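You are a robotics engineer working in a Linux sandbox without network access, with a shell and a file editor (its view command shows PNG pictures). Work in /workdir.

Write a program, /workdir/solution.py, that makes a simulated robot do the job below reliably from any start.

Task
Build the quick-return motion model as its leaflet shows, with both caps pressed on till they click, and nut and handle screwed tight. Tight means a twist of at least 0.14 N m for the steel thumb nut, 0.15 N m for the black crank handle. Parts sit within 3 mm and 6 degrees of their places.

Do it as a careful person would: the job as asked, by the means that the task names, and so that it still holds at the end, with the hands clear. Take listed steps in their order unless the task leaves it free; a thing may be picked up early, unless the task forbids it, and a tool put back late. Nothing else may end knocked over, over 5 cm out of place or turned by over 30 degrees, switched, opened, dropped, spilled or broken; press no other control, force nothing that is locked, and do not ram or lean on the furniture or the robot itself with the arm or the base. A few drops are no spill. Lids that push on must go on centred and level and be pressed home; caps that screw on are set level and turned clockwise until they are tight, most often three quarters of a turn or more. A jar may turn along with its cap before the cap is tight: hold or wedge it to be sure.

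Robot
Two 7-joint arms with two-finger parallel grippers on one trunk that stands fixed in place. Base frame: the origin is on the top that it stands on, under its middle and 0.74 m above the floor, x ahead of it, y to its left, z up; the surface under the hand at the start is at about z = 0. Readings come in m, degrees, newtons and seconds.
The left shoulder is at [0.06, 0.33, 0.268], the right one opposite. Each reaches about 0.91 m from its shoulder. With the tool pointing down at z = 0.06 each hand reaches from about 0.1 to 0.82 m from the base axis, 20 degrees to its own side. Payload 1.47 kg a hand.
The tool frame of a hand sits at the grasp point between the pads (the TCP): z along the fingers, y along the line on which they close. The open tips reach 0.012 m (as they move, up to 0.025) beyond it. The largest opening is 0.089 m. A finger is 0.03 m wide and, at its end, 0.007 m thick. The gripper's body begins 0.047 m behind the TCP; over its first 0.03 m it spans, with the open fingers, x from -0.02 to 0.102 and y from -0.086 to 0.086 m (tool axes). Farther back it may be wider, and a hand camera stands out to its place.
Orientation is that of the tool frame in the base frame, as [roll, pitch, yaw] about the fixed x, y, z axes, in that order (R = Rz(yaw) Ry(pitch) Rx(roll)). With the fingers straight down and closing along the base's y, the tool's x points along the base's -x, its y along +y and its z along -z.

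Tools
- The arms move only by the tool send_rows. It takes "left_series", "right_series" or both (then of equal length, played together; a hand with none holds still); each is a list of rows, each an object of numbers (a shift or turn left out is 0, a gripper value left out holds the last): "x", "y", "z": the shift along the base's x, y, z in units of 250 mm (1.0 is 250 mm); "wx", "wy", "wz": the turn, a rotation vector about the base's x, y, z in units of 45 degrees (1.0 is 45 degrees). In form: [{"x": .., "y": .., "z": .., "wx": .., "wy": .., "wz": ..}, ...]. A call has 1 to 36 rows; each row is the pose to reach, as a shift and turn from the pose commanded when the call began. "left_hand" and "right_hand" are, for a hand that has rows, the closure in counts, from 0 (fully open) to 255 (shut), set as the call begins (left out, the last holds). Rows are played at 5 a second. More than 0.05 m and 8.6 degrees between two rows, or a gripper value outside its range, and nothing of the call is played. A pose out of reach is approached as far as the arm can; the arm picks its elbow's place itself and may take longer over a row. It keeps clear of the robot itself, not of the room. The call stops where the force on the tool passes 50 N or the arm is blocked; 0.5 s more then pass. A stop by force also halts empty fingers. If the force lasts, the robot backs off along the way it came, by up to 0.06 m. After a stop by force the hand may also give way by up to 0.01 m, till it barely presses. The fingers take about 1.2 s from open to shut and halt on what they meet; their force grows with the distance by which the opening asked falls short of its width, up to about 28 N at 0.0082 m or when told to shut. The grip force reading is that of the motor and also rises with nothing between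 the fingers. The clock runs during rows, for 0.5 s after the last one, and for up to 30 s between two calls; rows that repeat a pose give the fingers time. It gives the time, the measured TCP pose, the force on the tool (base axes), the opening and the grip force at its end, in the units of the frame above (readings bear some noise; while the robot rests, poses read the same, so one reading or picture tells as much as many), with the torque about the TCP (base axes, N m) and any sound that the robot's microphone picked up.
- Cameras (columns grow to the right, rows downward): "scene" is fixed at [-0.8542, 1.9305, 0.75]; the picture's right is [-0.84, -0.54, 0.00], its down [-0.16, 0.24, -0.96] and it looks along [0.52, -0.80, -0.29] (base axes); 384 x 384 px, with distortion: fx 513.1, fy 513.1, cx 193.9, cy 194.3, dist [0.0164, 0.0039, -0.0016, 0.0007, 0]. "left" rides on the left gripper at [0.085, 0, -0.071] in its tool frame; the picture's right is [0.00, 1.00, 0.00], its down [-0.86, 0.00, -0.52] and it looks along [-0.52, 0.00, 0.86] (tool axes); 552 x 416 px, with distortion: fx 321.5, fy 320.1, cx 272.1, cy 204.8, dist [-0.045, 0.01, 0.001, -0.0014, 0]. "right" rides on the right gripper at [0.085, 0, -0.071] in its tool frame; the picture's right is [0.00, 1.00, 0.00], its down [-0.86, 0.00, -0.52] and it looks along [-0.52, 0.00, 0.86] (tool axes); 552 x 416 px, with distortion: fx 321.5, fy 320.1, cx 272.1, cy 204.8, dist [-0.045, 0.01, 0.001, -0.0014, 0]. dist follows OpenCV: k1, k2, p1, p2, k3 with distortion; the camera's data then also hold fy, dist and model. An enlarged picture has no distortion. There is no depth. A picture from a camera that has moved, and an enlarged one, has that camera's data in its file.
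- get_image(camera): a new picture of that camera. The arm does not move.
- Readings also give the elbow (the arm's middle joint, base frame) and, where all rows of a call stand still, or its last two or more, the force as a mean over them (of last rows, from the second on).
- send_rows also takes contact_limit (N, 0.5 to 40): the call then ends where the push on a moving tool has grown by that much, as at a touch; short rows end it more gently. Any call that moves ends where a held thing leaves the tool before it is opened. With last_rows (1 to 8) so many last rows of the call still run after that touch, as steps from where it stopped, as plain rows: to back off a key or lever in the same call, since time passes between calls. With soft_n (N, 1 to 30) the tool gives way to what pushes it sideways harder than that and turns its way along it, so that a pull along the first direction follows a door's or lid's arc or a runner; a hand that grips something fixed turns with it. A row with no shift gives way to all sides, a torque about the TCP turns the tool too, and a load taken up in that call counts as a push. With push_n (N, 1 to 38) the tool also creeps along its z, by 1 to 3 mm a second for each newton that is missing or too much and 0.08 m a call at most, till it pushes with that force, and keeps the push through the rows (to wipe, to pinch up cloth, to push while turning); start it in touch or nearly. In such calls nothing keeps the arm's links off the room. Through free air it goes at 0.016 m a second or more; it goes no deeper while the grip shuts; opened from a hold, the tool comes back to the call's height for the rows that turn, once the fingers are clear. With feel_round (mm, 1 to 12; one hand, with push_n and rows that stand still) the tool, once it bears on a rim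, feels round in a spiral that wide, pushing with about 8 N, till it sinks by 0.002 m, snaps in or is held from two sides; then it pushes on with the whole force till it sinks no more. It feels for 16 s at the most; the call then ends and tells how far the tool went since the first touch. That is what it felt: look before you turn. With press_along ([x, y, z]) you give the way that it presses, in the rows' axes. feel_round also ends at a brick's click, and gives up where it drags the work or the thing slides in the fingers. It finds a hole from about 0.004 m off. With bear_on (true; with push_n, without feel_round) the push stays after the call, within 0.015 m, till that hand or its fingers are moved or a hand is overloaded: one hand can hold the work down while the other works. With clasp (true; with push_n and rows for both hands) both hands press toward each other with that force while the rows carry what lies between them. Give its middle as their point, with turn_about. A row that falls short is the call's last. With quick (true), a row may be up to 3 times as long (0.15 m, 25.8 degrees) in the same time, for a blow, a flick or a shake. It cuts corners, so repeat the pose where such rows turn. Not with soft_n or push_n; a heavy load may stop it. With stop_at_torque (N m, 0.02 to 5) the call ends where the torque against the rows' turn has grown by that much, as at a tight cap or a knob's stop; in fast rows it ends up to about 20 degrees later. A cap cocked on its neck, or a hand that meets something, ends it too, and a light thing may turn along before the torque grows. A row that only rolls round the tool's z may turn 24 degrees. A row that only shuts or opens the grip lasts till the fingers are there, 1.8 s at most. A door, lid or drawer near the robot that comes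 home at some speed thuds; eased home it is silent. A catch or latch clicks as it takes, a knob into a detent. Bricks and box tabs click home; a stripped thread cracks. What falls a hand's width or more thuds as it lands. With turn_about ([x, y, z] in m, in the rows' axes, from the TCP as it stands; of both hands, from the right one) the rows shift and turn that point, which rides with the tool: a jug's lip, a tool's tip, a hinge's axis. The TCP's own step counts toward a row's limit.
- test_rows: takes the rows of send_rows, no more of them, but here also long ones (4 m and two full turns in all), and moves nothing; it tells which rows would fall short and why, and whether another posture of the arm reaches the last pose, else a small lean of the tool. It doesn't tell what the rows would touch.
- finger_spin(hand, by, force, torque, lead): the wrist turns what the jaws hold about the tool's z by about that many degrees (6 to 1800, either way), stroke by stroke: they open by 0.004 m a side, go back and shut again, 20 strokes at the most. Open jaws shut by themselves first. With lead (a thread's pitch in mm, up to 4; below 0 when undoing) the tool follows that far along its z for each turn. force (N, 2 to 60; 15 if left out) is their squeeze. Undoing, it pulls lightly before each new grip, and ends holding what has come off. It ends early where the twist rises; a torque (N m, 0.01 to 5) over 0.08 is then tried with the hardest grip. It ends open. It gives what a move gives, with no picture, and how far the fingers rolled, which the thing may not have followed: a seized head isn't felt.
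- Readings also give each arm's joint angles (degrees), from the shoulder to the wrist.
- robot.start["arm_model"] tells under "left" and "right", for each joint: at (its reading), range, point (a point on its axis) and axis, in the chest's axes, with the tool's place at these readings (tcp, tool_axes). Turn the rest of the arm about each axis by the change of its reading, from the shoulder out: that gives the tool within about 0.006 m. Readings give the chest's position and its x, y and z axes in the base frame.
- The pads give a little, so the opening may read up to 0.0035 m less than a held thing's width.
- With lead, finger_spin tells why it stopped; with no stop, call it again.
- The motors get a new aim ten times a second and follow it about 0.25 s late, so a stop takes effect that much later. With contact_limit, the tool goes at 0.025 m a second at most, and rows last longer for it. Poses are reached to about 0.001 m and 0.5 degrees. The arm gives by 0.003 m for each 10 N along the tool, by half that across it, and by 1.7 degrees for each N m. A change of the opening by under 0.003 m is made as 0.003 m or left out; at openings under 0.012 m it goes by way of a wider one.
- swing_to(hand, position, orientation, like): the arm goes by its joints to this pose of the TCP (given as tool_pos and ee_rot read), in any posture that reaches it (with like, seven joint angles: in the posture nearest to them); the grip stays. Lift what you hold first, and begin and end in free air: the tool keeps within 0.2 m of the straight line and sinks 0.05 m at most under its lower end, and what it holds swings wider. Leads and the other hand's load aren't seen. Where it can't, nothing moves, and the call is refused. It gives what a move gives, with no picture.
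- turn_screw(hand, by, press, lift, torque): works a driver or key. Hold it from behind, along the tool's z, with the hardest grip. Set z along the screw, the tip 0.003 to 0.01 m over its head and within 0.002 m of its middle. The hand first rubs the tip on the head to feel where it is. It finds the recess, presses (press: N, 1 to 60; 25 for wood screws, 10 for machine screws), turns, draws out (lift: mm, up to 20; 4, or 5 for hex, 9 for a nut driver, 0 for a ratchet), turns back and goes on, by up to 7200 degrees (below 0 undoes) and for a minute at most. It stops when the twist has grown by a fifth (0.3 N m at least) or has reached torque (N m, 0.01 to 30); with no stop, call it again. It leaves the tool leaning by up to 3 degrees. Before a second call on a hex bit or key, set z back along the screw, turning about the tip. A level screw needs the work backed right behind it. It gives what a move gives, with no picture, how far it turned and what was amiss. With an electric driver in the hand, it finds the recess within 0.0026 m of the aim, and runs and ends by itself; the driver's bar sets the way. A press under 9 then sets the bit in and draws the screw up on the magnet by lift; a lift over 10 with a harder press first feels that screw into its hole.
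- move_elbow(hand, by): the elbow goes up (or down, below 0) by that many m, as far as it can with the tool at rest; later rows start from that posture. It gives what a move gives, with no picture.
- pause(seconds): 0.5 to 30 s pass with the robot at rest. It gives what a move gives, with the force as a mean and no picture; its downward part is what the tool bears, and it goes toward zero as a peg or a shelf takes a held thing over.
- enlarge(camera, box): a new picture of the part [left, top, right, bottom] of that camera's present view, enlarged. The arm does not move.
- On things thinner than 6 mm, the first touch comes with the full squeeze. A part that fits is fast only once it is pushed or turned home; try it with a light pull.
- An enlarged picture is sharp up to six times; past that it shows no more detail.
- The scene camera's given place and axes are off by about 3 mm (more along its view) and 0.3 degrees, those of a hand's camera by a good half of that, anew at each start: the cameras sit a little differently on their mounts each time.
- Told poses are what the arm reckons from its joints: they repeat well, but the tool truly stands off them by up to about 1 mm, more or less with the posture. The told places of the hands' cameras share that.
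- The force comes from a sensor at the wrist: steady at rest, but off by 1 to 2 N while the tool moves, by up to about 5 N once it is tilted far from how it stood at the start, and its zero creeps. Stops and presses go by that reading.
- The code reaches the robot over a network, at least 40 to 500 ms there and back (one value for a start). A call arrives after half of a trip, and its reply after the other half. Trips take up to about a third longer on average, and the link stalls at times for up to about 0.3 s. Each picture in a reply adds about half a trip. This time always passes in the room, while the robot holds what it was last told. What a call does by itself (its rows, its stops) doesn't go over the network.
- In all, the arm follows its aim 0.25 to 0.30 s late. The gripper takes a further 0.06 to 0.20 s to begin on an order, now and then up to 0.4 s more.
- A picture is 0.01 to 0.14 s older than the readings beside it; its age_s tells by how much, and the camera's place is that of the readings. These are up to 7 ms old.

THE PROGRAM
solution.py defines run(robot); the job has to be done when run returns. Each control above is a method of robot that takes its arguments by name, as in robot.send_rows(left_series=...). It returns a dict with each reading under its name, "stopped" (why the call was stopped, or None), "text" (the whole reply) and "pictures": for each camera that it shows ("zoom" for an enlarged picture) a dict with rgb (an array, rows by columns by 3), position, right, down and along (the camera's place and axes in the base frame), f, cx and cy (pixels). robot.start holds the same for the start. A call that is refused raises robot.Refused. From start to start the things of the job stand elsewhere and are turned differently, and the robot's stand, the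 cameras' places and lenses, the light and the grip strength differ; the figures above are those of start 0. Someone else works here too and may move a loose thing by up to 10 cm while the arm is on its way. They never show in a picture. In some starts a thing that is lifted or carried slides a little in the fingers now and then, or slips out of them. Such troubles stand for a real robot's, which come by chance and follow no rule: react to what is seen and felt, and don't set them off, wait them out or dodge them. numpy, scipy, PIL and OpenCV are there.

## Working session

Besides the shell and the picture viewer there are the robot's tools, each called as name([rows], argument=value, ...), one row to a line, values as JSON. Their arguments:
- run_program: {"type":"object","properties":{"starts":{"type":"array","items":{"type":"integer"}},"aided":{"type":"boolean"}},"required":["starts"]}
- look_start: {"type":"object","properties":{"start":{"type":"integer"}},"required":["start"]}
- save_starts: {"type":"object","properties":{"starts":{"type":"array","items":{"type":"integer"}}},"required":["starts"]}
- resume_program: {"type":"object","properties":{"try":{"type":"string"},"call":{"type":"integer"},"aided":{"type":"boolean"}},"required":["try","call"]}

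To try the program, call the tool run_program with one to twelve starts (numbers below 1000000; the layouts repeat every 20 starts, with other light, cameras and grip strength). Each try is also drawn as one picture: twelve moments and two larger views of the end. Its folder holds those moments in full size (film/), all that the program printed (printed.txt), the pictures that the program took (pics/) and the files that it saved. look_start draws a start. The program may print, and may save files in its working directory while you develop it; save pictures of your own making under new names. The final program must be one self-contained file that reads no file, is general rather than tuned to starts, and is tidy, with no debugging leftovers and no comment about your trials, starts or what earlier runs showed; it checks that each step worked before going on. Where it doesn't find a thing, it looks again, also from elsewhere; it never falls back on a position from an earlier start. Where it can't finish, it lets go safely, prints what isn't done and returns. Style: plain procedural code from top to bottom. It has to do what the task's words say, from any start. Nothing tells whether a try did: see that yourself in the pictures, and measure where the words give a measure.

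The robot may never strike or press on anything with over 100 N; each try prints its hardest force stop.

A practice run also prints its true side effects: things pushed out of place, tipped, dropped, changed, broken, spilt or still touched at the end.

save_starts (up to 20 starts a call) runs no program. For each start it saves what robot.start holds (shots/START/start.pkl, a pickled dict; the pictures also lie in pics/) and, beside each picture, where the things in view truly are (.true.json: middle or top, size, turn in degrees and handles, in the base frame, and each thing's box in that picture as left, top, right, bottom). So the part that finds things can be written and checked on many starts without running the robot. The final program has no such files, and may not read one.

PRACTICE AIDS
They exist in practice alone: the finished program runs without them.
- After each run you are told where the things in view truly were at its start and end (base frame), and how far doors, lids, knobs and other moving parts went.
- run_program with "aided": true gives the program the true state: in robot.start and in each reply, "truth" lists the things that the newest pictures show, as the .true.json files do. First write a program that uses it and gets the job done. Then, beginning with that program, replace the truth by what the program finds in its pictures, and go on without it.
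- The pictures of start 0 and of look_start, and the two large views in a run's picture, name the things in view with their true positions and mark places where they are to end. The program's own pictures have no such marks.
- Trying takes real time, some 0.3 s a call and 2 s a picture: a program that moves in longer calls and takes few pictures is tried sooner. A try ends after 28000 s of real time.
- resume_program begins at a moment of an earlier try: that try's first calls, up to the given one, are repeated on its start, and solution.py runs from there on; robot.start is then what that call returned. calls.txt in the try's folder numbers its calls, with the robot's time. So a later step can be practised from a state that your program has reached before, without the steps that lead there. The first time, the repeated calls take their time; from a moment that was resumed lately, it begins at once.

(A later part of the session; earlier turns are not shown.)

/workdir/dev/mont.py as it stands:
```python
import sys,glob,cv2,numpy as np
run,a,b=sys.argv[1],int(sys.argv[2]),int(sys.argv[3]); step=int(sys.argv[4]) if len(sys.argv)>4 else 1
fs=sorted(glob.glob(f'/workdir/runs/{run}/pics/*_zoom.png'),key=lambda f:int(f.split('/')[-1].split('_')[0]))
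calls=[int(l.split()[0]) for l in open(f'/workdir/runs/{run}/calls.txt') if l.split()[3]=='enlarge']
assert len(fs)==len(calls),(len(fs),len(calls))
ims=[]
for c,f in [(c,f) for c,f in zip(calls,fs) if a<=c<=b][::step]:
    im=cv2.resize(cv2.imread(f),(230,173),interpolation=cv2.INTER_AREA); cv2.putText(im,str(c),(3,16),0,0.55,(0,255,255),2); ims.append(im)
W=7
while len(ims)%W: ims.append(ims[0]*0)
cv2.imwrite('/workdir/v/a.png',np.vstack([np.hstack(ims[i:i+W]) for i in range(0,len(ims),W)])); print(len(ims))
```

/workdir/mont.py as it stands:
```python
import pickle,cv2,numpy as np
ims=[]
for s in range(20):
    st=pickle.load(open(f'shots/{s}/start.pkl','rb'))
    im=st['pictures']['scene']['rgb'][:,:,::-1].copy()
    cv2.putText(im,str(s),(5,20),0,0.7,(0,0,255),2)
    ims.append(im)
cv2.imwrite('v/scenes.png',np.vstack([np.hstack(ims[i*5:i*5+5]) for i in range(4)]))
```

View /workdir/v/a.png

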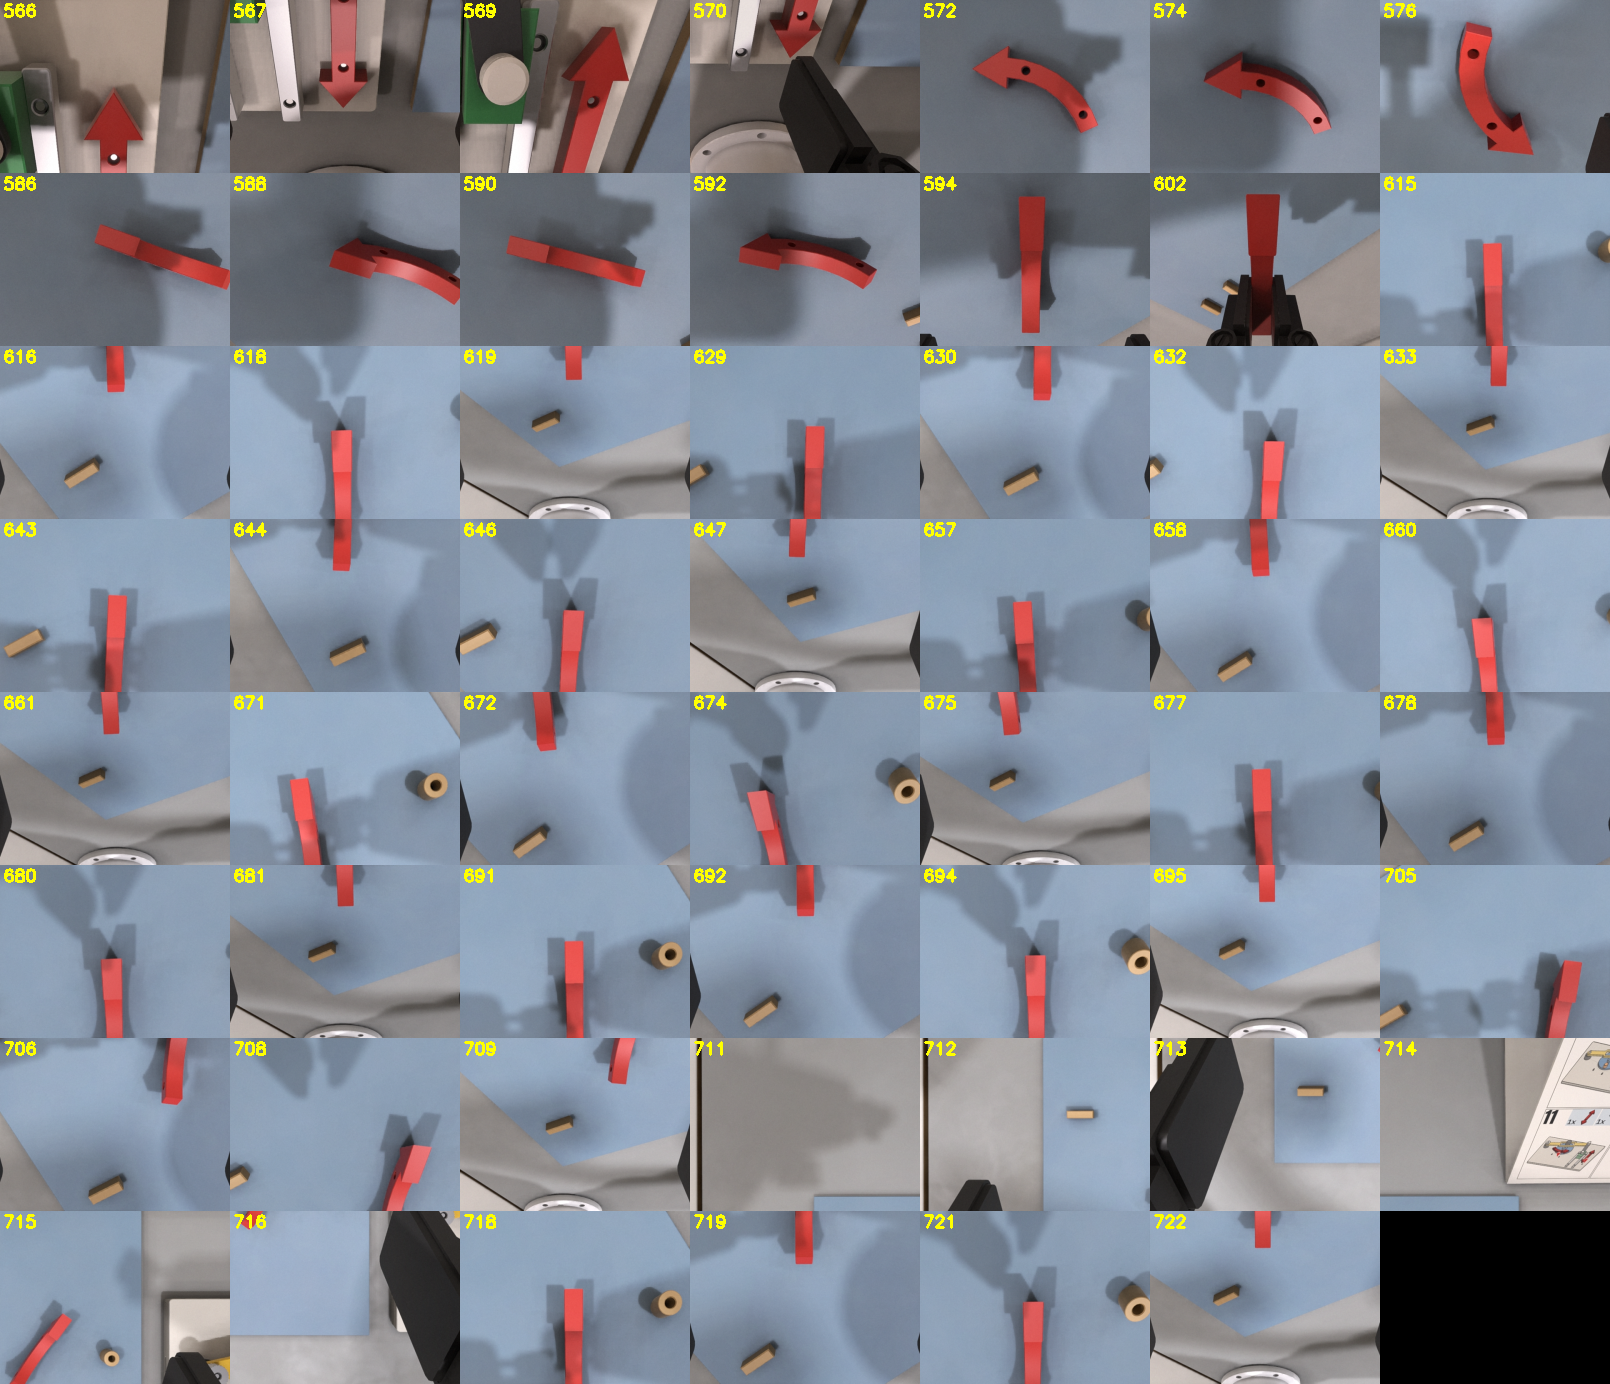

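```bash
cd /workdir && python3 dev/mont.py 071_start189 850 1018; cat src/60_grasp.py; sed -n 108,152p src/20_parts.py; sed -n 1,80p src/70_job.py
```

```text
42
# ---------------------------------------------------------------- choosing grasps

HOVER, SPARE = 45.0, 20.0
BACK = pose((0, 0, -HOVER))
OPENINGS = ((18, 3.0, 0.0), (11, 1.5, 0.5), (7, 0.3, 1.3))


def tilt_of(frame):
    """How far a thing leans from upright."""
    return angle_between(frame[:3, 2], Z)


def lean_of(tool):
    """How far the tool leans from pointing down."""
    return 180 - tilt_of(tool)


def grasps_of(kind):
    """Ways to hold such a thing: the tool's poses in its frame, the widths between the pads and the costs."""
    if kind.grasps is None:
        sideways = (0,) if kind in (NUT, HANDLE) else (0, -5, 5, -9, 9)
        offsets = np.array(list(itertools.product(sideways, [0], (-2.5, -1, 0.5, 1.5, 2.5, 3.5, 4.5, 6, 8, 11, 14))))
        frames, widths, costs = [], [], []
        for face, side, pitch in itertools.product(kind.grips, (0, 180), range(0, 360, 15)):
            axes = pointing_down(side, pitch)
            spots = (face.spots @ axes)[None] + offsets[:, None] * (1, 1, -1)
            cover = (ramp(np.abs(spots[..., 0]), 15.7, 13.7) * ramp(spots[..., 2], -0.7, -2.7)).mean(1)
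            for offset, share in zip(offsets[cover > 0.25], cover[cover > 0.25]):
                frames.append(face.frame @ pose(axes @ (-offset[0], 0, offset[2] - finger_tip(face.width)), axes))
                widths.append(face.width)
                costs.append(face.cost + 2 * (1 - share) + abs(offset[0]) / 15 + abs(offset[2] - 7) / 30)
        kind.grasps = np.array(frames), np.array(widths), np.array(costs)
    return kind.grasps


def bearing_pose(cell, angle, height):
    """The pose of a hand whose shut fingers stand so high over the slotted arm, beside its pivot."""
    arm = next(thing for thing in cell.things if thing.kind is ARM)
    return pose(place(arm.pose, (24, 0, 8 + finger_tip(0) + height)), pointing_down(heading(arm.pose[:3, 0]) + angle))


def bearing_postures(cell, hand):
    """The joint angles with which the hand can bear on the slotted arm, by the angle that it makes with the arm."""
    postures = {angle: reach(cell, hand, bearing_pose(cell, angle, 0), 0,
                             stops=[(bearing_pose(cell, angle, HOVER), OPEN)])
                for angle in range(0, 360, 45)}
    return {angle: joints for angle, joints in postures.items() if joints is not None}


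def steadying(hand, joints, width, helper, postures):
    """The angle of the helper's bearing posture that leaves most room for the hand's posture and above it, or None.

    Before the part is gripped, more room is asked for.
    """
    above = posture(hand, shifted(arm_chain(hand, joints)[0], HOVER * Z), joints, slack=0)
    holding = altered(hand, width=width)
    gaps = {angle: min(arms_gap(holding, joints, helper, bearing), arms_gap(holding, above, helper, bearing) + 10)
            for angle, bearing in postures.items() if above is not None}
    return max((angle for angle in gaps if gaps[angle] > APART + (9 if hand.load is None else 4)), default=None,
               key=lambda angle: min(gaps[angle], 90) - abs(postures[angle][6]) / 10)


def from_feet(cell, point):
    """The level offset of the point from the nearest of the robot's three feet."""
    return min(((point - foot) * (1, 1, 0) for foot in [np.zeros(3)] + [hand.points[0] for hand in cell.hands]),
               key=np.linalg.norm)


def reach_checker(cell):
    """A test of whether a hand can work at a pose, which doesn't try poses close to one that it has turned down."""
    refused, bearings = set(), functools.cache(lambda helper: bearing_postures(cell, helper))

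    def can_reach(hand, tool, width, seat=None):
        helped, helper = seat is not None and seat.hold_down, other_hand(cell, hand)
        grain = 4 if helped or np.linalg.norm(from_feet(cell, tool[:3, 3])) < 200 else 25
        key = (hand.name, seat is None, *np.round(tool[:3, 3] / grain), *np.round(tool[:3, :2].ravel() * 8))
        if key not in refused:
            stops = [(shifted(tool, HOVER * Z), width), (tool @ BACK, OPEN if seat is None else width)]
            joints = reach(cell, hand, tool, width, 7, 0 if seat is None else SPARE, stops)
            if joints is None or (helped and not helper.bearing
                                  and steadying(hand, joints, width, helper, bearings(helper)) is None):
                refused.add(key)
        return key not in refused

    return can_reach


def wrist_cost(hand, tool):
    """How awkward the tool's direction is for the arm."""
    outward = unit((tool[:3, 3] - hand.points[0]) * (1, 1, 0))
    far = np.linalg.norm(place(tool, (0, 0, -247)) - hand.points[0])
    return angle_between(tool[:3, 0] * (1, 1, 0), outward) / 250 + lean_of(tool) / 40 + max(far - 480, 0) / 300


def seating(hand, kind, in_hand, width, seat, around, can_reach):
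    """The best way to bring a part that is held like this to its seat, or None; a tight fit of the hand costs more.

    It tells how the part is turned (alike) and how far above the seat the fingers have to let go (short).
    """
    def has_room(tool, rise, margin):
        return hand_gap(around, shifted(tool, rise * Z), width + seat.release, margin) > 0.7

    tools, best = [seat.pose @ alike @ inverse(in_hand) for alike in kind.alike], None
    for cost, number in sorted((wrist_cost(hand, tool), i)
                               for i, tool in enumerate(tools) if lean_of(tool) < seat.lean):
        if best is not None and best.cost < cost + 0.2:
            break
        short = bisect.bisect(range(seat.short + 1), False, key=lambda rise: has_room(tools[number], rise, 0.3))
        if short <= seat.short:
            cost += 0.2 * short + (not has_room(tools[number], short + 2, 1.5))
            if (best is None or cost < best.cost) and can_reach(hand, tools[number], width + seat.release, seat):
                best = Record(cost=cost, alike=kind.alike[number], short=short)
    return best


def clutter_map(cell, things):
    """A tree of the points, seen from above, that are taken by the things and the leaflet."""
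    leaflet = place(cell.leaflet, np.linspace(-1, 1, 80)[:, None] * cell.leaflet_reach * Y)
    return cKDTree(np.vstack([surroundings(things).points, leaflet])[:, :2])


def free_spot(cell, thing):
    """The point near the motion board that has the most room for the thing, away from where it was put in vain."""
    others = [other for other in standing(cell) if other is not thing]
    points = np.array(list(itertools.product(range(230, 461, 10), cell.middle + np.arange(-430, 431, 10), [0])), float)
    points[:, 2] = floor_under(others, points)
    off_feet = [np.linalg.norm(from_feet(cell, point)) - 110 for point in points]
    room = np.minimum(clutter_map(cell, others).query(points[:, :2])[0], off_feet) - (thing.kind.model.radius - 15)
    merit = np.minimum(room, 60) + 5 * np.minimum(room - 20, 0)
    merit -= np.abs(points[:, 1] - cell.middle) / 25 + np.abs(points[:, 0] - 370) / 15
    merit -= sum(40 * (np.linalg.norm(points - spot, axis=1) < 150) for spot in cell.spots[:-1])
    spans = np.array([np.linalg.norm((points - hand.points[0])[:, :2], axis=1) for hand in cell.hands])
    return points[np.argmax(merit - 1000 * ((points[:, 2] > TRAY_TOP) | (spans.max(0) > 720) | (spans.min(0) < 250)))]


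def laying(hand, kind, in_hand, width, tilt, spot, around, can_reach):
    """The best way to put a part that is held like this down on the spot so that it comes to rest at the tilt."""
    outward, ways = unit((spot - hand.points[0]) * (1, 1, 0)), []
    for lean in range(-45, 66, 5):
        axes = pointing_down(0, lean) @ in_hand[:3, :3]
        off = abs(angle_between(axes[:, 2], Z) - tilt)
        if off < 26:
            tool = pose(-pointing_down(0, lean) @ place(in_hand, kind.model.centre), pointing_down(0, lean))
            part = place(tool @ in_hand, kind.cloud)[:, 2].min()
            fingers = place(tool, box_corners(hand_boxes(round(width))))[..., 2].min()
            fingers += 1.6 * abs(np.sin(np.radians(2 * lean)))
            fall = max(0.0, part - fingers + 1)
            for yaw in heading(outward) + np.arange(-150, 151, 30) if fall < 6 else ():
                turned = pose(spot + Z * (fall - part), turn(Z, yaw)) @ tool
                awkward = angle_between((turned @ in_hand)[:3, 2], -outward) / 120 if tilt else 0
                ways.append(Record(cost=off / 20 + fall / 3 + awkward + wrist_cost(hand, turned), tool=turned))
    return next((way for way in sorted(ways, key=lambda way: way.cost)[:25]
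                 if hand_gap(around, shifted(way.tool, 4 * Z), width + 12, 2) > 1.5
                 and can_reach(hand, way.tool, width + 12)),
                None)


def offering(hand, kind, in_hand, width, can_reach):
    """The best way to hold a part out by one end, upright, for the other hand, with room to draw back; or None."""
    if place(in_hand, kind.model.centre)[0] > -35:
        return None
    for x in (420, 380):
        tools = [pose((x, 0, 200), turn(Z, yaw)) @ alike @ inverse(in_hand) for yaw in range(-40, 41, 20)
                 for alike in kind.alike]
        costs = [angle_between(tool[:3, 2], unit(tool[:3, 3] - hand.points[0]) - hand.outward * Y) / 60
                 for tool in tools]
        for number in np.argsort(costs)[:6]:
            if can_reach(hand, tools[number], width) and can_reach(hand, tools[number] @ BACK, OPEN):
                return Record(cost=costs[number], tool=tools[number])
    return None


def opening_for(thing, frame, width, around, tier):
    """Whether the hand can come in and close on the thing with the opening and the margin of the tier."""
    extra, margin, _ = OPENINGS[tier]
    own, tool = place(inverse(frame), thing.kind.cloud), thing.pose @ frame
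    return (hand_gap(around, tool, width) > 1.2
            and all(hand_gap(around, tool @ pose((0, 0, -back)), width + extra, margin) > 1.2 for back in (0, 15, 35))
            and box_gaps(hand_boxes(round(width + 2)), own).min() > 0.2)


def choose_grasp(cell, thing, usable, purpose, can_reach):
    """The cheapest grasp among the usable ones; purpose(hand, in_hand, width) gives what comes of it, or None."""
    frames, widths, costs = grasps_of(thing.kind)
    tools = thing.pose @ frames
    numbers = np.flatnonzero(usable & (tools[:, 2, 2] < -0.35) & (np.abs(tools[:, 2, 1]) < 0.72))
    around = surroundings([other for other in standing(cell) if other is not thing], middle_of(thing))
    options = sorted((costs[i] + wrist_cost(hand, tools[i]) + 0.5 * hand.fumbles, i, side) for i in numbers
                     for side, hand in enumerate(cell.hands)
                     if hand.load is None and not hand.bearing
                     and np.linalg.norm(tools[i, :3, 3] - hand.points[0]) < 820)
    best, least, sequels = None, 0.0, {}
    for cost, i, side in options:
        if best is not None and cost + least > best.cost - 0.1:
            break
        hand, in_hand = cell.hands[side], inverse(frames[i])
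        key = (side, *np.round(in_hand[:3, 0 if thing.kind.spins else 2:].ravel(), 2))
        if sequels.get(key, True) is None or not opening_for(thing, frames[i], widths[i], around, len(OPENINGS) - 1):
            continue
        extra, _, penalty = next(OPENINGS[tier] for tier in range(len(OPENINGS))
                                 if opening_for(thing, frames[i], widths[i], around, tier))
        if (best is None or cost + penalty + least < best.cost) and can_reach(hand, tools[i], widths[i] + extra):
            sequel = sequels[key] = sequels.get(key) or purpose(hand, in_hand, widths[i])
            if sequel is not None and (best is None or cost + penalty + sequel.cost < best.cost):
                least = 0.5 * sequel.cost
                best = Record(cost=cost + penalty + sequel.cost, hand=hand, frame=frames[i], width=widths[i],
                              opening=widths[i] + extra)
    return best


def next_rest(kind, frame):
    """The tilt at which to put a part down that can't go to its seat as it lies."""
    tilt = min(tilt_of(frame), 180 - tilt_of(frame)) if kind.flips else tilt_of(frame)
    return 90 if tilt > 125 or (kind is PIN and tilt > 45) else 0


def plan_pick(cell, thing, seat):
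    """A grasp that lets the part go to its seat, or be put down in a better way, or be handed over, or be taken to
    where there is more room."""
    def laid_at(tilt):
        return lambda hand, *held: laying(hand, kind, *held, tilt, spot, at_spot, can_reach)

    kind, can_reach = thing.kind, reach_checker(cell)
    others = [other for other in standing(cell) if other is not thing]
    (frames, _, costs), spot, better = grasps_of(kind), free_spot(cell, thing), next_rest(kind, thing.pose)
    pitch = np.degrees(np.arccos(np.clip(np.abs(frames[:, 2, 2]) if kind.flips else -frames[:, 2, 2], -1, 1)))
    by_faces = np.abs(frames[:, 2, 1]) > 0.5
    at_seat, at_spot = surroundings(others, seat.pose[:3, 3]), surroundings(others, spot)
    astray = np.linalg.norm([spot, *cell.spots] - middle_of(thing), axis=1).min() > 60
    direct = (pitch < seat.lean) & (costs < MAKESHIFT)
    for usable, purpose in ((direct, lambda hand, *held: seating(hand, kind, *held, seat, at_seat, can_reach)),
                            (~by_faces & (np.abs(pitch - better) < 91), laid_at(better)),
                            (by_faces, lambda hand, *held: offering(hand, kind, *held, can_reach)),
                            (astray, laid_at(90 * round(tilt_of(thing.pose) / 90)))):
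        plan = choose_grasp(cell, thing, usable, purpose, can_reach)
        if plan is not None:
            return plan
    return None


                          solid(None, [(1.8, 0), (3, 1.2), (3, 19)], "steel", ends=(-1, -1))],
           0.7, round_faces(8, 19, 34), spins=0, rests=ANY_WAY)
ARM = kind("slotted arm", arm_bodies(), 1.5,
           [faces(35, 28, 0, 8, (x, 0), cost=cost) for x, cost in ((100, 0), (84, 0.1), (116, 0.2))]
           + [faces(20, 28, 0, 8, (x, 0), cost=cost) for x, cost in ((38, 0.6), (162, 0.9))],
           rests=EITHER_FACE, twins=[(Z, 180, 0), (Z, 180, 4.6), (Z, 180, -4.6), (Z, 0, 4.6), (Z, 0, -4.6)])
BLOCK = kind("slide block", block_bodies(), 0.7,
             [faces(20, 19, 1.5, 8.5, angle=a) for a in (0, 90)] + [top_and_bottom(10, 18, 18)],
             spins=4, flips=True, rests=FACE_OR_SIDE)
RAIL = kind("guide rail", [solid(rectangle(128, 12, 1), bevelled(0, 14, 0.5), "steel"),
                           *[bore(3.2, 0, 14, (x, 0), 0.5) for x in (-48, 48)]],
            1.0, [faces(12, 28, 0, 14, (x, 0), cost=abs(x) / 40) for x in (0, -18, 18, -36, 36)]
            + [faces(12, 28, 0, 14, (x, 0), cost=MAKESHIFT) for x in (-50, 50)]
            + [top_and_bottom(14, 28, 12, (x, 0)) for x in (-48, 0, 48)],
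            spins=2, flips=True, rests=FACE_OR_SIDE, twins=[(X, 90, 0)])
RAM = kind("ram", [solid(rectangle(44, 26), [(-0.3, 0), (0, 0.3), (0, 29.2), (-0.8, 30)], "green"), peg(3, 30, 44)],
           1.0, [faces(26, 28, 14, 29), faces(44, 25, 14, 29, angle=90, cost=0.3)], spins=2,
           rests=((X, 0), (X, 90), (Y, 90)))
LINK = kind("link", [solid(rectangle(93, 18, 9), bevelled(0, 6, 0.4), "black"),
                     *[bore(3.3, 0, 6, (x, 0), 0.4) for x in (-LINK_LENGTH / 2, LINK_LENGTH / 2)]],
            1.0, [faces(18, 28, 0, 6, (x, 0), cost=abs(x) / 20) for x in (0, -4, 4, -14, 14)]
            + [faces(18, 10, 0, 6, (x, 0), cost=MAKESHIFT) for x in (-34, 34)], spins=2, flips=True)
CAP = kind("push cap", [solid(None, [(7.5, 0), (8, 0.5), (8, 11.5), (6.5, 13)], "white"),
                        solid(None, [(3.7, 0), (3.1, 0.6), (3.1, 9)], None, ends=(-1, -1), hole=True)],
           0.7, round_faces(8, 0.5, 11.5) + [top_and_bottom(13, 12, 12)], spins=0, rests=ANY_WAY, twins=[(X, 180, 0)])
NUT = kind("thumb nut", [solid(None, bevelled(3, 13, 0.3, 10.7), "steel"),
                         solid(None, [(7, 0), (7.5, 0.5), (7.5, 3)], "steel", ends=(-1, -1)),
                         bore(3.3, 0, 13, bevel=0.7)],
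           0.7, round_faces(10.7, 3, 13) + [top_and_bottom(13, 13, 13)], spins=0, rests=ANY_WAY, twins=[(X, 180, 0)])
HANDLE = kind("crank handle", [solid(None, [(12.6, 0), (12.9, 0.3), (12.9, 10.8), (12.4, 11.1), (12.4, 19), (9.4, 22)],
                                     "black"),
                               solid(None, [(3.9, 0), (3.3, 0.6), (3.3, 12)], None, ends=(-1, -1), hole=True)],
              0.7, round_faces(12.9, 0.5, 19) + [top_and_bottom(22, 17, 17)], spins=0, rests=ANY_WAY,
              twins=[(X, 180, 0)])
DOUBLE_ARROW = kind("double arrow", double_arrow_bodies(), 1.0,
                    [faces(13, 28, 0, 12, (x, 0), cost=abs(x) / 30) for x in (0, -8, 8, -14, 14)]
                    + [faces(13, 10, 0, 12, (x, 0), cost=1.5) for x in (-21, -17, 17, 21)]
                    + [top_and_bottom(12, 28, 13, (x, 0)) for x in (0, -18, 18)], spins=2, flips=True,
                    rests=FACE_OR_SIDE)
CURVED_ARROW = kind("curved arrow", curved_arrow_bodies(), 1.0,
                    [faces(14.6, 28, 0, 12, polar(63.2, a), a + 90, abs(a + 100) / 40) for a in range(-120, -85, 5)]
                    + [top_and_bottom(12, 28, 12, polar(63.2, a), a + 90) for a in (-115, -100, -85)],
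                    rests=(*ANY_WAY, (X, -90)))


# ---------------------------------------------------------------- the seats on the motion board

STEPS = ((WHEEL, 0), (PIN, 0), (ARM, 0), (BLOCK, 0), (RAIL, 0), (RAIL, 1), (RAM, 0), (LINK, 0), (CAP, 0), (CAP, 1),
         (HANDLE, 0), (NUT, 0), (DOUBLE_ARROW, 0), (CURVED_ARROW, 0))


def placed(cell, kind):
    return [thing for thing in cell.things if thing.placed and thing.kind is kind]


def open_steps(cell):
    """The steps of the leaflet that are still to do, in its order."""
    return [(kind, number) for kind, number in STEPS if len(placed(cell, kind)) <= number]


def seat_of(cell, kind, number):
    """Where the part belongs, as things now stand.

    marks: the points that decide the place; bases: the parts that carry them; depth: how far the part goes down
    from the first touch; lean: how far the tool may lean; short: how far the part may slide down by itself;
    proud: how high it stands till it is made fast; play: how far it may lie off along its own axes;
    sag, slant: how much lower and how far turned it may look while it is loose;
    entry, cant: the shift and turn with which it is first set on; hold_down: the force that steadies the slotted arm;
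    release: how far the fingers open to let go.
    """
    def seat(at, level, angle, marks, depth, bases=(), **special):
        usual = dict(lean=32, short=2, proud=0, play=(0, 0, 0), sag=0, slant=5, entry=np.zeros(3), cant=np.eye(3),
                     hold_down=0, release=6)
        return Record(pose=cell.board.pose @ pose((*at, level), turn(Z, angle)), depth=depth, **usual | special,
                      marks=place(cell.board.pose, [(*spot, z) for spot, z in marks]),
                      bases=[thing for base in bases for thing in placed(cell, base)])

    def spot_on(base, point):
        return place(inverse(cell.board.pose) @ placed(cell, base)[0].pose, point)[:2]

    on_board, fastener = cell.board.pose[:3, :2], dict(lean=8, short=0, play=(5, 5, 0), slant=10)
    if kind is WHEEL:
        return seat(AXLE, WHEEL_LEVEL, 90, [(AXLE, 33), (TIMING_HOLE, BOARD_TOP)], 16)
    if kind is PIN:
        hole = spot_on(WHEEL, (-33, 0, 8))
        return seat(TIMING_HOLE, 8, 0, [(hole, 27), (AXLE, 37)], 19, [WHEEL], lean=47, short=13,
                    entry=on_board @ (hole - TIMING_HOLE))
    if kind is RAIL:
        x = RAIL_TRACKS[number]
        return seat((x, RAIL_MIDDLE), BOARD_TOP, 90, [((x, RAIL_MIDDLE + y), 26) for y in (-48, 48)], 12)
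    if kind is DOUBLE_ARROW:
        pegs = [(np.add(ARROW_PLACE, (0, y)), 23) for y in (-22, 22)]
        return seat(ARROW_PLACE, BOARD_TOP, 90, pegs, 9, lean=47, short=4)
    if kind is CURVED_ARROW:
        return seat(AXLE, BOARD_TOP, 0, [(polar(64, angle, AXLE), 23) for angle in (-125, -80)], 9, short=4, release=4)
    if kind is NUT:
        return seat(PIVOT, 45, 0, [(PIVOT, 53)], 10, proud=8, **fastener)
    crank = spot_on(WHEEL, (CRANK, 0, 38))
    if kind is ARM:
        return seat(PIVOT, ARM_LEVEL, heading(crank - PIVOT), [(PIVOT, 53), (crank, 53)], 20, [WHEEL])
    if kind is HANDLE:
        return seat(crank, 47, 0, [(crank, 54)], 10, [WHEEL], proud=3, **fastener)
    tip = spot_on(ARM, (ARM_LENGTH, 0, 23))
    if kind is BLOCK:
        return seat(crank, ARM_LEVEL, heading(tip - PIVOT), [(crank, 53)], 20, [WHEEL, ARM], lean=17, short=5)
    ram = np.array([RAM_TRACK, 0]) if kind is RAM else spot_on(RAM, (0, 0, 44))
    linked = np.array([ram[0], tip[1] - np.sqrt(LINK_LENGTH ** 2 - (ram[0] - tip[0]) ** 2)])
    if kind is RAM:
        marks = [(tip, 57)] + [((x, linked[1]), 30) for x in RAIL_TRACKS]
        return seat(linked, BOARD_TOP, 90, marks, 14, [ARM], short=6, play=(10, 0, 0))
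    if kind is LINK:
        return seat((tip + linked) / 2, LINK_LEVEL, heading(tip - linked), [(tip, 57), (ram, 57)], 17, [ARM, RAM],
                    entry=on_board @ (ram - linked), cant=turn(np.cross(on_board @ unit(tip - linked), Z), 4.5),
                    hold_down=15, sag=4, slant=9)
    cap = fastener | dict(proud=2, lean=32 if len(cell.spots) > 3 else 8)  # a leaning hand is the last resort
    if number == 0:
        return seat(tip, 52, 0, [(tip, 57)], 8, [ARM, LINK], hold_down=34, **cap)
    return seat(ram, 52, 0, [(ram, 57)], 8, [RAM], **cap)


def nearest_place(seat, frame):
    """The seat's pose, slid toward the frame as far as its play allows."""
    return seat.pose @ pose(np.clip(place(inverse(seat.pose), frame[:3, 3]), np.negative(seat.play), seat.play))
```

View /workdir/v/a.png

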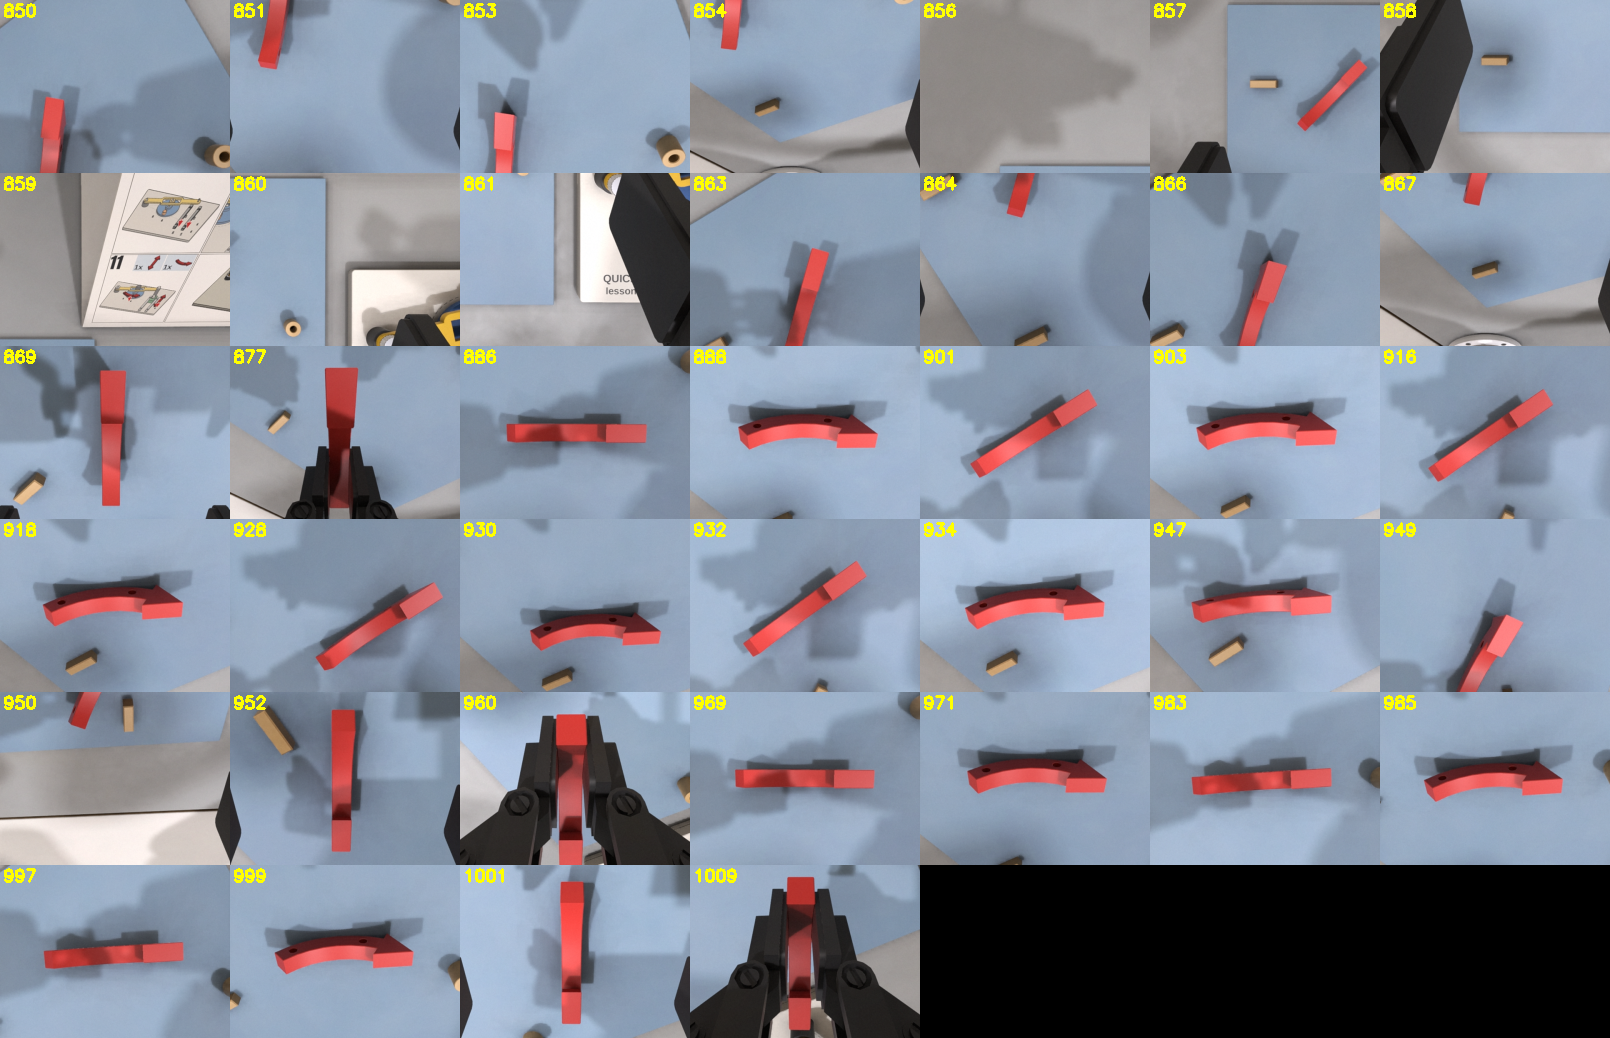

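```bash
cd /workdir && cat dev/t_log.py | head -90; grep -n "def hand_boxes" -A22 src/40_arm.py; grep -n "def pointing_down" -A5 src/40_arm.py; grep -n "def set_fingers" -A16 src/40_arm.py; grep -n "def hand_gap" -A22 src/*.py; tail -22 src/70_job.py
```

```text
# ---- dev only
import pickle,time,sys,os,traceback
np.set_printoptions(precision=1,suppress=True,linewidth=200)
DEV=Record(n=0,calls=0,truth={},cell=None,t=0.0,pics=0,stop=None,depth=0,only=None,at=None)
TN={'motion board':BOARD,'parts board':TRAY,'blue crank wheel':WHEEL,'orange timing pin':PIN,'yellow slotted arm':ARM,'brass slide block':BLOCK,'guide rail':RAIL,'green ram':RAM,'black link':LINK,'curved red arrow':CURVED_ARROW,'double red arrow':DOUBLE_ARROW,'white push cap':CAP,'steel thumb nut':NUT,'black crank handle':HANDLE}
KINDS={k.name:k for k in list(TN.values())+[REST,HOLDER]}
LOG=open('log.txt','w',buffering=1)
def say(*a): print('%4d %4.0f'%(DEV.calls,DEV.t),*a,file=LOG)
class Spy:
    def __init__(s,r): s.r=r; s.start=r.start; s.Refused=r.Refused
    def __getattr__(s,n):
        f=getattr(s.r,n)
        def g(**k):
            try: r=f(**k)
            except s.Refused as e: say('   REFUSED',n,str(e)[:200]); raise
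            for h in ('left','right') if n in ('send_rows','finger_spin') and hasattr(DEV,'last') else ():
                a,b=np.array(DEV.last.get(h+'_joint angles',r[h+'_joint angles'])),np.array(r[h+'_joint angles'])
                if abs(a[2]-b[2])>12: say('   ELBOW',h,sys._getframe(2).f_code.co_name,sys._getframe(3).f_code.co_name,a,b)
            DEV.calls+=1; DEV.t=r.get('time',DEV.t); DEV.last=r; DEV.cpu=time.process_time()
            if 'truth' in r:
                ts=r['truth']; DEV.truth=ts['things'] if isinstance(ts,dict) else ts
            extra={x:r[x] for x in r if x.split('_')[0] not in ('left','right','chest') and 'joints allow' not in x and x not in ('time','text','pictures','truth','stopped','chest position','chest axes','head pan, tilt')}
            hp=(extra.get('hardest press of base, trunk or arm so far'),extra.get('stops so far'))
            if getattr(DEV,'hp',(None,None))==hp: extra.pop('hardest press of base, trunk or arm so far',0); extra.pop('stops so far',0)
            DEV.hp=hp
            if (r.get('stopped') or extra or n=='finger_spin' or 'push_n' in k) and n!='enlarge':
                h=k.get('hand') or ('left' if 'left_series' in k else 'right')
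                say('   .',n,{x:v for x,v in k.items() if 'series' not in x and x not in ('like','position','orientation','press_along','soft_n','bear_on')},'|',(r.get('stopped') or '').replace('the force on the tool changed by as much as was asked','TOUCH').split('; the commanded')[0].replace('stopped in ','')[:160],{x:str(v)[:200] for x,v in extra.items() if not x.startswith('stopped')},'at',np.array(r[h+'_tool_pos'])*1000,'F',r[h+'_contact_force'],'M',r[h+'_moment'],'w %.1f'%(r[h+'_gripper_width']*1000),'rot',r[h+'_ee_rot'],r[h+'_joint angles'] if any('leant' in x for x in r) else '')
                if n=='finger_spin': say('     ',[l for l in r['text'].split('\n') if not l.startswith(('left_','right_','chest','time','head'))])
            return r
        return g
def true_err(kind,frame):
    p=place(frame,kind.model.centre); tr=[t for t in DEV.truth if TN.get(t['name']) is kind]
    if not tr: return 'tilt %.0f'%tilt_of(frame)
    t=min(tr,key=lambda t:np.linalg.norm(np.array(t['centre'])*1000-p))
    return 'err %s tilt %.0f/%s'%(p-np.array(t['centre'])*1000,tilt_of(frame),t.get('tilt'))
def snap(name,views,items,others=()):
    ims=[]
    for v in views:
        k=min(1.5,620/v.rgb.shape[1]); im=cv2.resize(np.clip(v.rgb[:,:,::-1].astype(np.float32)*(0.75+0.25*v.free[...,None]),0,255).astype(np.uint8),None,fx=k,fy=k,interpolation=cv2.INTER_AREA)
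        for m,T in items:
            i,o=edges_in_view(m,T,v,others,3000); px=(project(v,place(T,m.edge[i]))[0]+.5)*k-.5
            for p,q in zip(px,o): cv2.circle(im,(int(p[0]*16),int(p[1]*16)),11,(0,0,255) if q else (0,255,0),-1,cv2.LINE_AA,4)
        ims.append(im)
    if ims:
        H=max(i.shape[0] for i in ims); cv2.imwrite('s%04d_%s.jpg'%(DEV.calls,name.replace(' ','_')),np.hstack([cv2.copyMakeBorder(i,0,H-i.shape[0],0,4,0) for i in ims]))
def keep(name,views,**k):
    pickle.dump(dict(views=[dict(jpg=cv2.imencode('.png',np.clip(v.rgb.astype(np.float32)*0.7,0,255).astype(np.uint8))[1],camera=v.camera,focal=v.focal,centre=v.centre,free=cv2.imencode('.png',v.free)[1],distance=v.distance) for v in views],truth=DEV.truth,**k),open('k%04d_%s.pkl'%(DEV.calls,name.replace(' ','_')),'wb'))
def state_of(cell): return [(t.kind.name,None if t.pose is None else t.pose.copy(),t.placed) for t in cell.things]
def wrap(name):
    def deco(w):
        f=globals()[name]; globals()[name]=lambda *a,**k:w(f,*a,**k)
    return deco
@wrap('photograph')
def _(f,*a):
    v=f(*a); DEV.views=getattr(DEV,'views',[])[-1:]+[v]; return v
@wrap('support')
def _(f,*a):
    DEV.fit=f(*a); return DEV.fit
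@wrap('take_stock')
def _(f,cell):
    t=time.process_time(); r=f(cell); say('stock',r,'cpu %.0f'%(time.process_time()-t),'board',cell.board.pose[:3,3],'%.1f'%heading(cell.board.pose[:3,0]),'leaf',cell.leaflet[:2,3],[h.mount[:3,3]-LENS for h in cell.hands])
    return r
@wrap('find_leaflet')
def _(f,views,*a):
    keep('survey',views); return f(views,*a)
@wrap('inspect')
def _(f,cell,thing):
    t=time.process_time(); st=state_of(cell); r=f(cell,thing); fit=support(thing.kind.model,thing.pose,DEV.views)
    say(' inspect',thing.kind.name,r,middle_of(thing),'s%.2f'%fit.score,true_err(thing.kind,thing.pose),'cpu %.1f'%(time.process_time()-t))
    snap('insp_'+thing.kind.name,DEV.views,[(thing.kind.model,thing.pose)]); keep('insp_'+thing.kind.name,DEV.views,state=st,index=cell.things.index(thing),pose=thing.pose); return r
@wrap('plan_pick')
def _(f,cell,thing,seat):
    t=time.process_time(); p=f(cell,thing,seat)
    say(' plan',None if p is None else '%s cost %.2f open +%d pitch %.0f lean %.0f yaw %.0f at %s'%(p.hand.name,p.cost,p.opening-p.width,lean_of(p.frame),lean_of(thing.pose@p.frame),heading((thing.pose@p.frame)[:3,0]),place(p.frame,(0,0,finger_tip(p.width)))),'cpu %.1f'%(time.process_time()-t)); return p
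@wrap('grip')
def _(f,cell,thing,plan):
    r=f(cell,thing,plan); say(' grip',r,'w %.1f/%.1f'%(plan.hand.width,plan.width)); return r
@wrap('measure_load')
def _(f,cell,hand):
    old=getattr(hand,'in_hand',None); t=time.process_time(); r=f(cell,hand)
    if True:
        k=hand.load.kind; v=DEV.views[-1]
        say('  load e%.2f'%support(k.model,hand.in_hand,[v]).edges,'d',(place(hand.in_hand,k.model.centre)-place(old,k.model.centre)).round(2).tolist(),Rotation.from_matrix(hand.in_hand[:3,:3]@old[:3,:3].T).as_rotvec(degrees=True),true_err(k,hand.tool@hand.in_hand),'cpu %.1f'%(time.process_time()-t))
        snap('load_'+k.name,[v],[(k.model,hand.in_hand)]); keep('load_'+k.name,[v],kind=k.name,old=old,pose=hand.in_hand,width=hand.width,tool=hand.tool)
    else: say('  LOST')
    return r
@wrap('refit_assembly')
def _(f,cell,bases,views):
28:def hand_boxes(width):
29-    """The hand as boxes (low corner, high corner) in the tool's frame; the first two are the pads."""
30-    tip, gap = finger_tip(width), width / 2
31-    finger = [[(-15.5, gap, tip - 40), (15.5, gap + 7, tip)],
32-              [(-8, gap + 7, tip - 42), (8, gap + 14, tip - 9)],
33-              [(-14, gap, tip - 55), (14, gap + 22, tip - 39)],
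34-              [(-7, 30, -88), (7, 54 + 0.38 * width, tip - 52)]]
35-    boxes = [np.sort(np.array(box, float) * (1, side, 1), axis=0) for box in finger for side in (1, -1)]
36-    return np.array(boxes + [[(-25, -52, -80), (25, 52, -46)], [(-38, -52, -175), (38, 52, -80)],
37-                             [(-56, -17, -119), (-28, 17, -81)], [(76, -13, -99), (112, 13, -63)],
38-                             [(30, -6, -124), (80, 6, -86)]])
39-
40-
41-def box_corners(boxes):
42-    return np.where(CORNERS, boxes[..., 1:, :], boxes[..., :1, :])
43-
44-
45-def box_gaps(boxes, points):
46-    """The distance from each point to the nearest box; negative inside one."""
47-    beyond = np.maximum(boxes[:, None, 0] - points, points - boxes[:, None, 1])
48-    return (np.linalg.norm(np.maximum(beyond, 0), axis=2) + np.minimum(beyond.max(2), 0)).min(0)
49-
50-
17:def pointing_down(yaw, lean=0.0):
18-    """Tool axes with the camera on the side given by yaw; a positive lean turns the camera's view downward."""
19-    return turn(Z, yaw) @ turn(Y, -lean) @ np.diag([1.0, -1.0, -1.0])
20-
21-
22-def finger_tip(width):
227:def set_fingers(cell, hand, width):
228-    return move(cell, hand, hand.tool, width=width)
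229-
230-
231-def swing(cell, hand, goal, joints):
232-    angles = Rotation.from_matrix(goal[:3, :3]).as_euler("xyz", degrees=True)
233-    return take_readings(cell, cell.robot.swing_to(hand=hand.name, position=(goal[:3, 3] / 1000).tolist(),
234-                                                   orientation=angles.tolist(), like=joints.tolist()))
235-
236-
src/45_travel.py:37:def hand_gap(around, tool, width, margin=0.0):
src/45_travel.py-38-    """How far the hand stays from the surroundings when it is grown sideways by the margin."""
src/45_travel.py-39-    return boxes_gap(around, tool, hand_boxes(round(width)) + np.array([[-margin, -margin, 0], [margin, margin, 0]]))
src/45_travel.py-40-
src/45_travel.py-41-
src/45_travel.py-42-def is_free(around, hand, tool, margin):
src/45_travel.py-43-    """Whether the hand and what it holds keep the margin from the surroundings."""
src/45_travel.py-44-    if hand.load is not None:
src/45_travel.py-45-        frame, kind = tool @ hand.in_hand, hand.load.kind
src/45_travel.py-46-        lowest = place(frame, kind.cloud[::10])[:, 2].min()
src/45_travel.py-47-        points = place(inverse(frame), around.points[around.points[:, 2] > lowest - margin])
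src/45_travel.py-48-        if lowest < BOARD_TOP + margin or inside(kind.model.bodies, points, 2.9).any():
src/45_travel.py-49-            return False
src/45_travel.py-50-    return hand_gap(around, tool, hand.width) > margin
src/45_travel.py-51-
src/45_travel.py-52-
src/45_travel.py-53-def steps_between(first, last):
src/45_travel.py-54-    count = 2 + int(np.abs((last - first) * (1, 1, 1, 1, 0.5, 0.5, 0.5)).max() / 3)
src/45_travel.py-55-    return np.linspace(first, last, count + 1)[1:]
src/45_travel.py-56-
src/45_travel.py-57-
src/45_travel.py-58-def way_is_clear(cell, hand, around, first, last):
src/45_travel.py-59-    """Whether the arm can go by its joints from one posture to the other, past the other arm if that has to stay."""
        with contextlib.suppress(Slip, cell.robot.Refused):
            if hand.bearing:
                lift_off(cell, hand)
            for _ in range(4):
                if hand.load is not None:
                    put_down(cell, hand)
            for goal in parking_poses(hand):
                if travel(cell, hand, goal):
                    break


def run(robot):
    cell = new_cell(robot)
    if take_stock(cell):
        for _ in range(2 * len(STEPS)):
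            if not open_steps(cell) or not fit_part(cell, *open_steps(cell)[0]):
                break
    clear_away(cell)
    if open_steps(cell):
        print("Not fitted:", ", ".join(kind.name for kind, _ in open_steps(cell)))
    else:
        print("The model is built: both caps clicked, and the nut and the handle are tight.")
```

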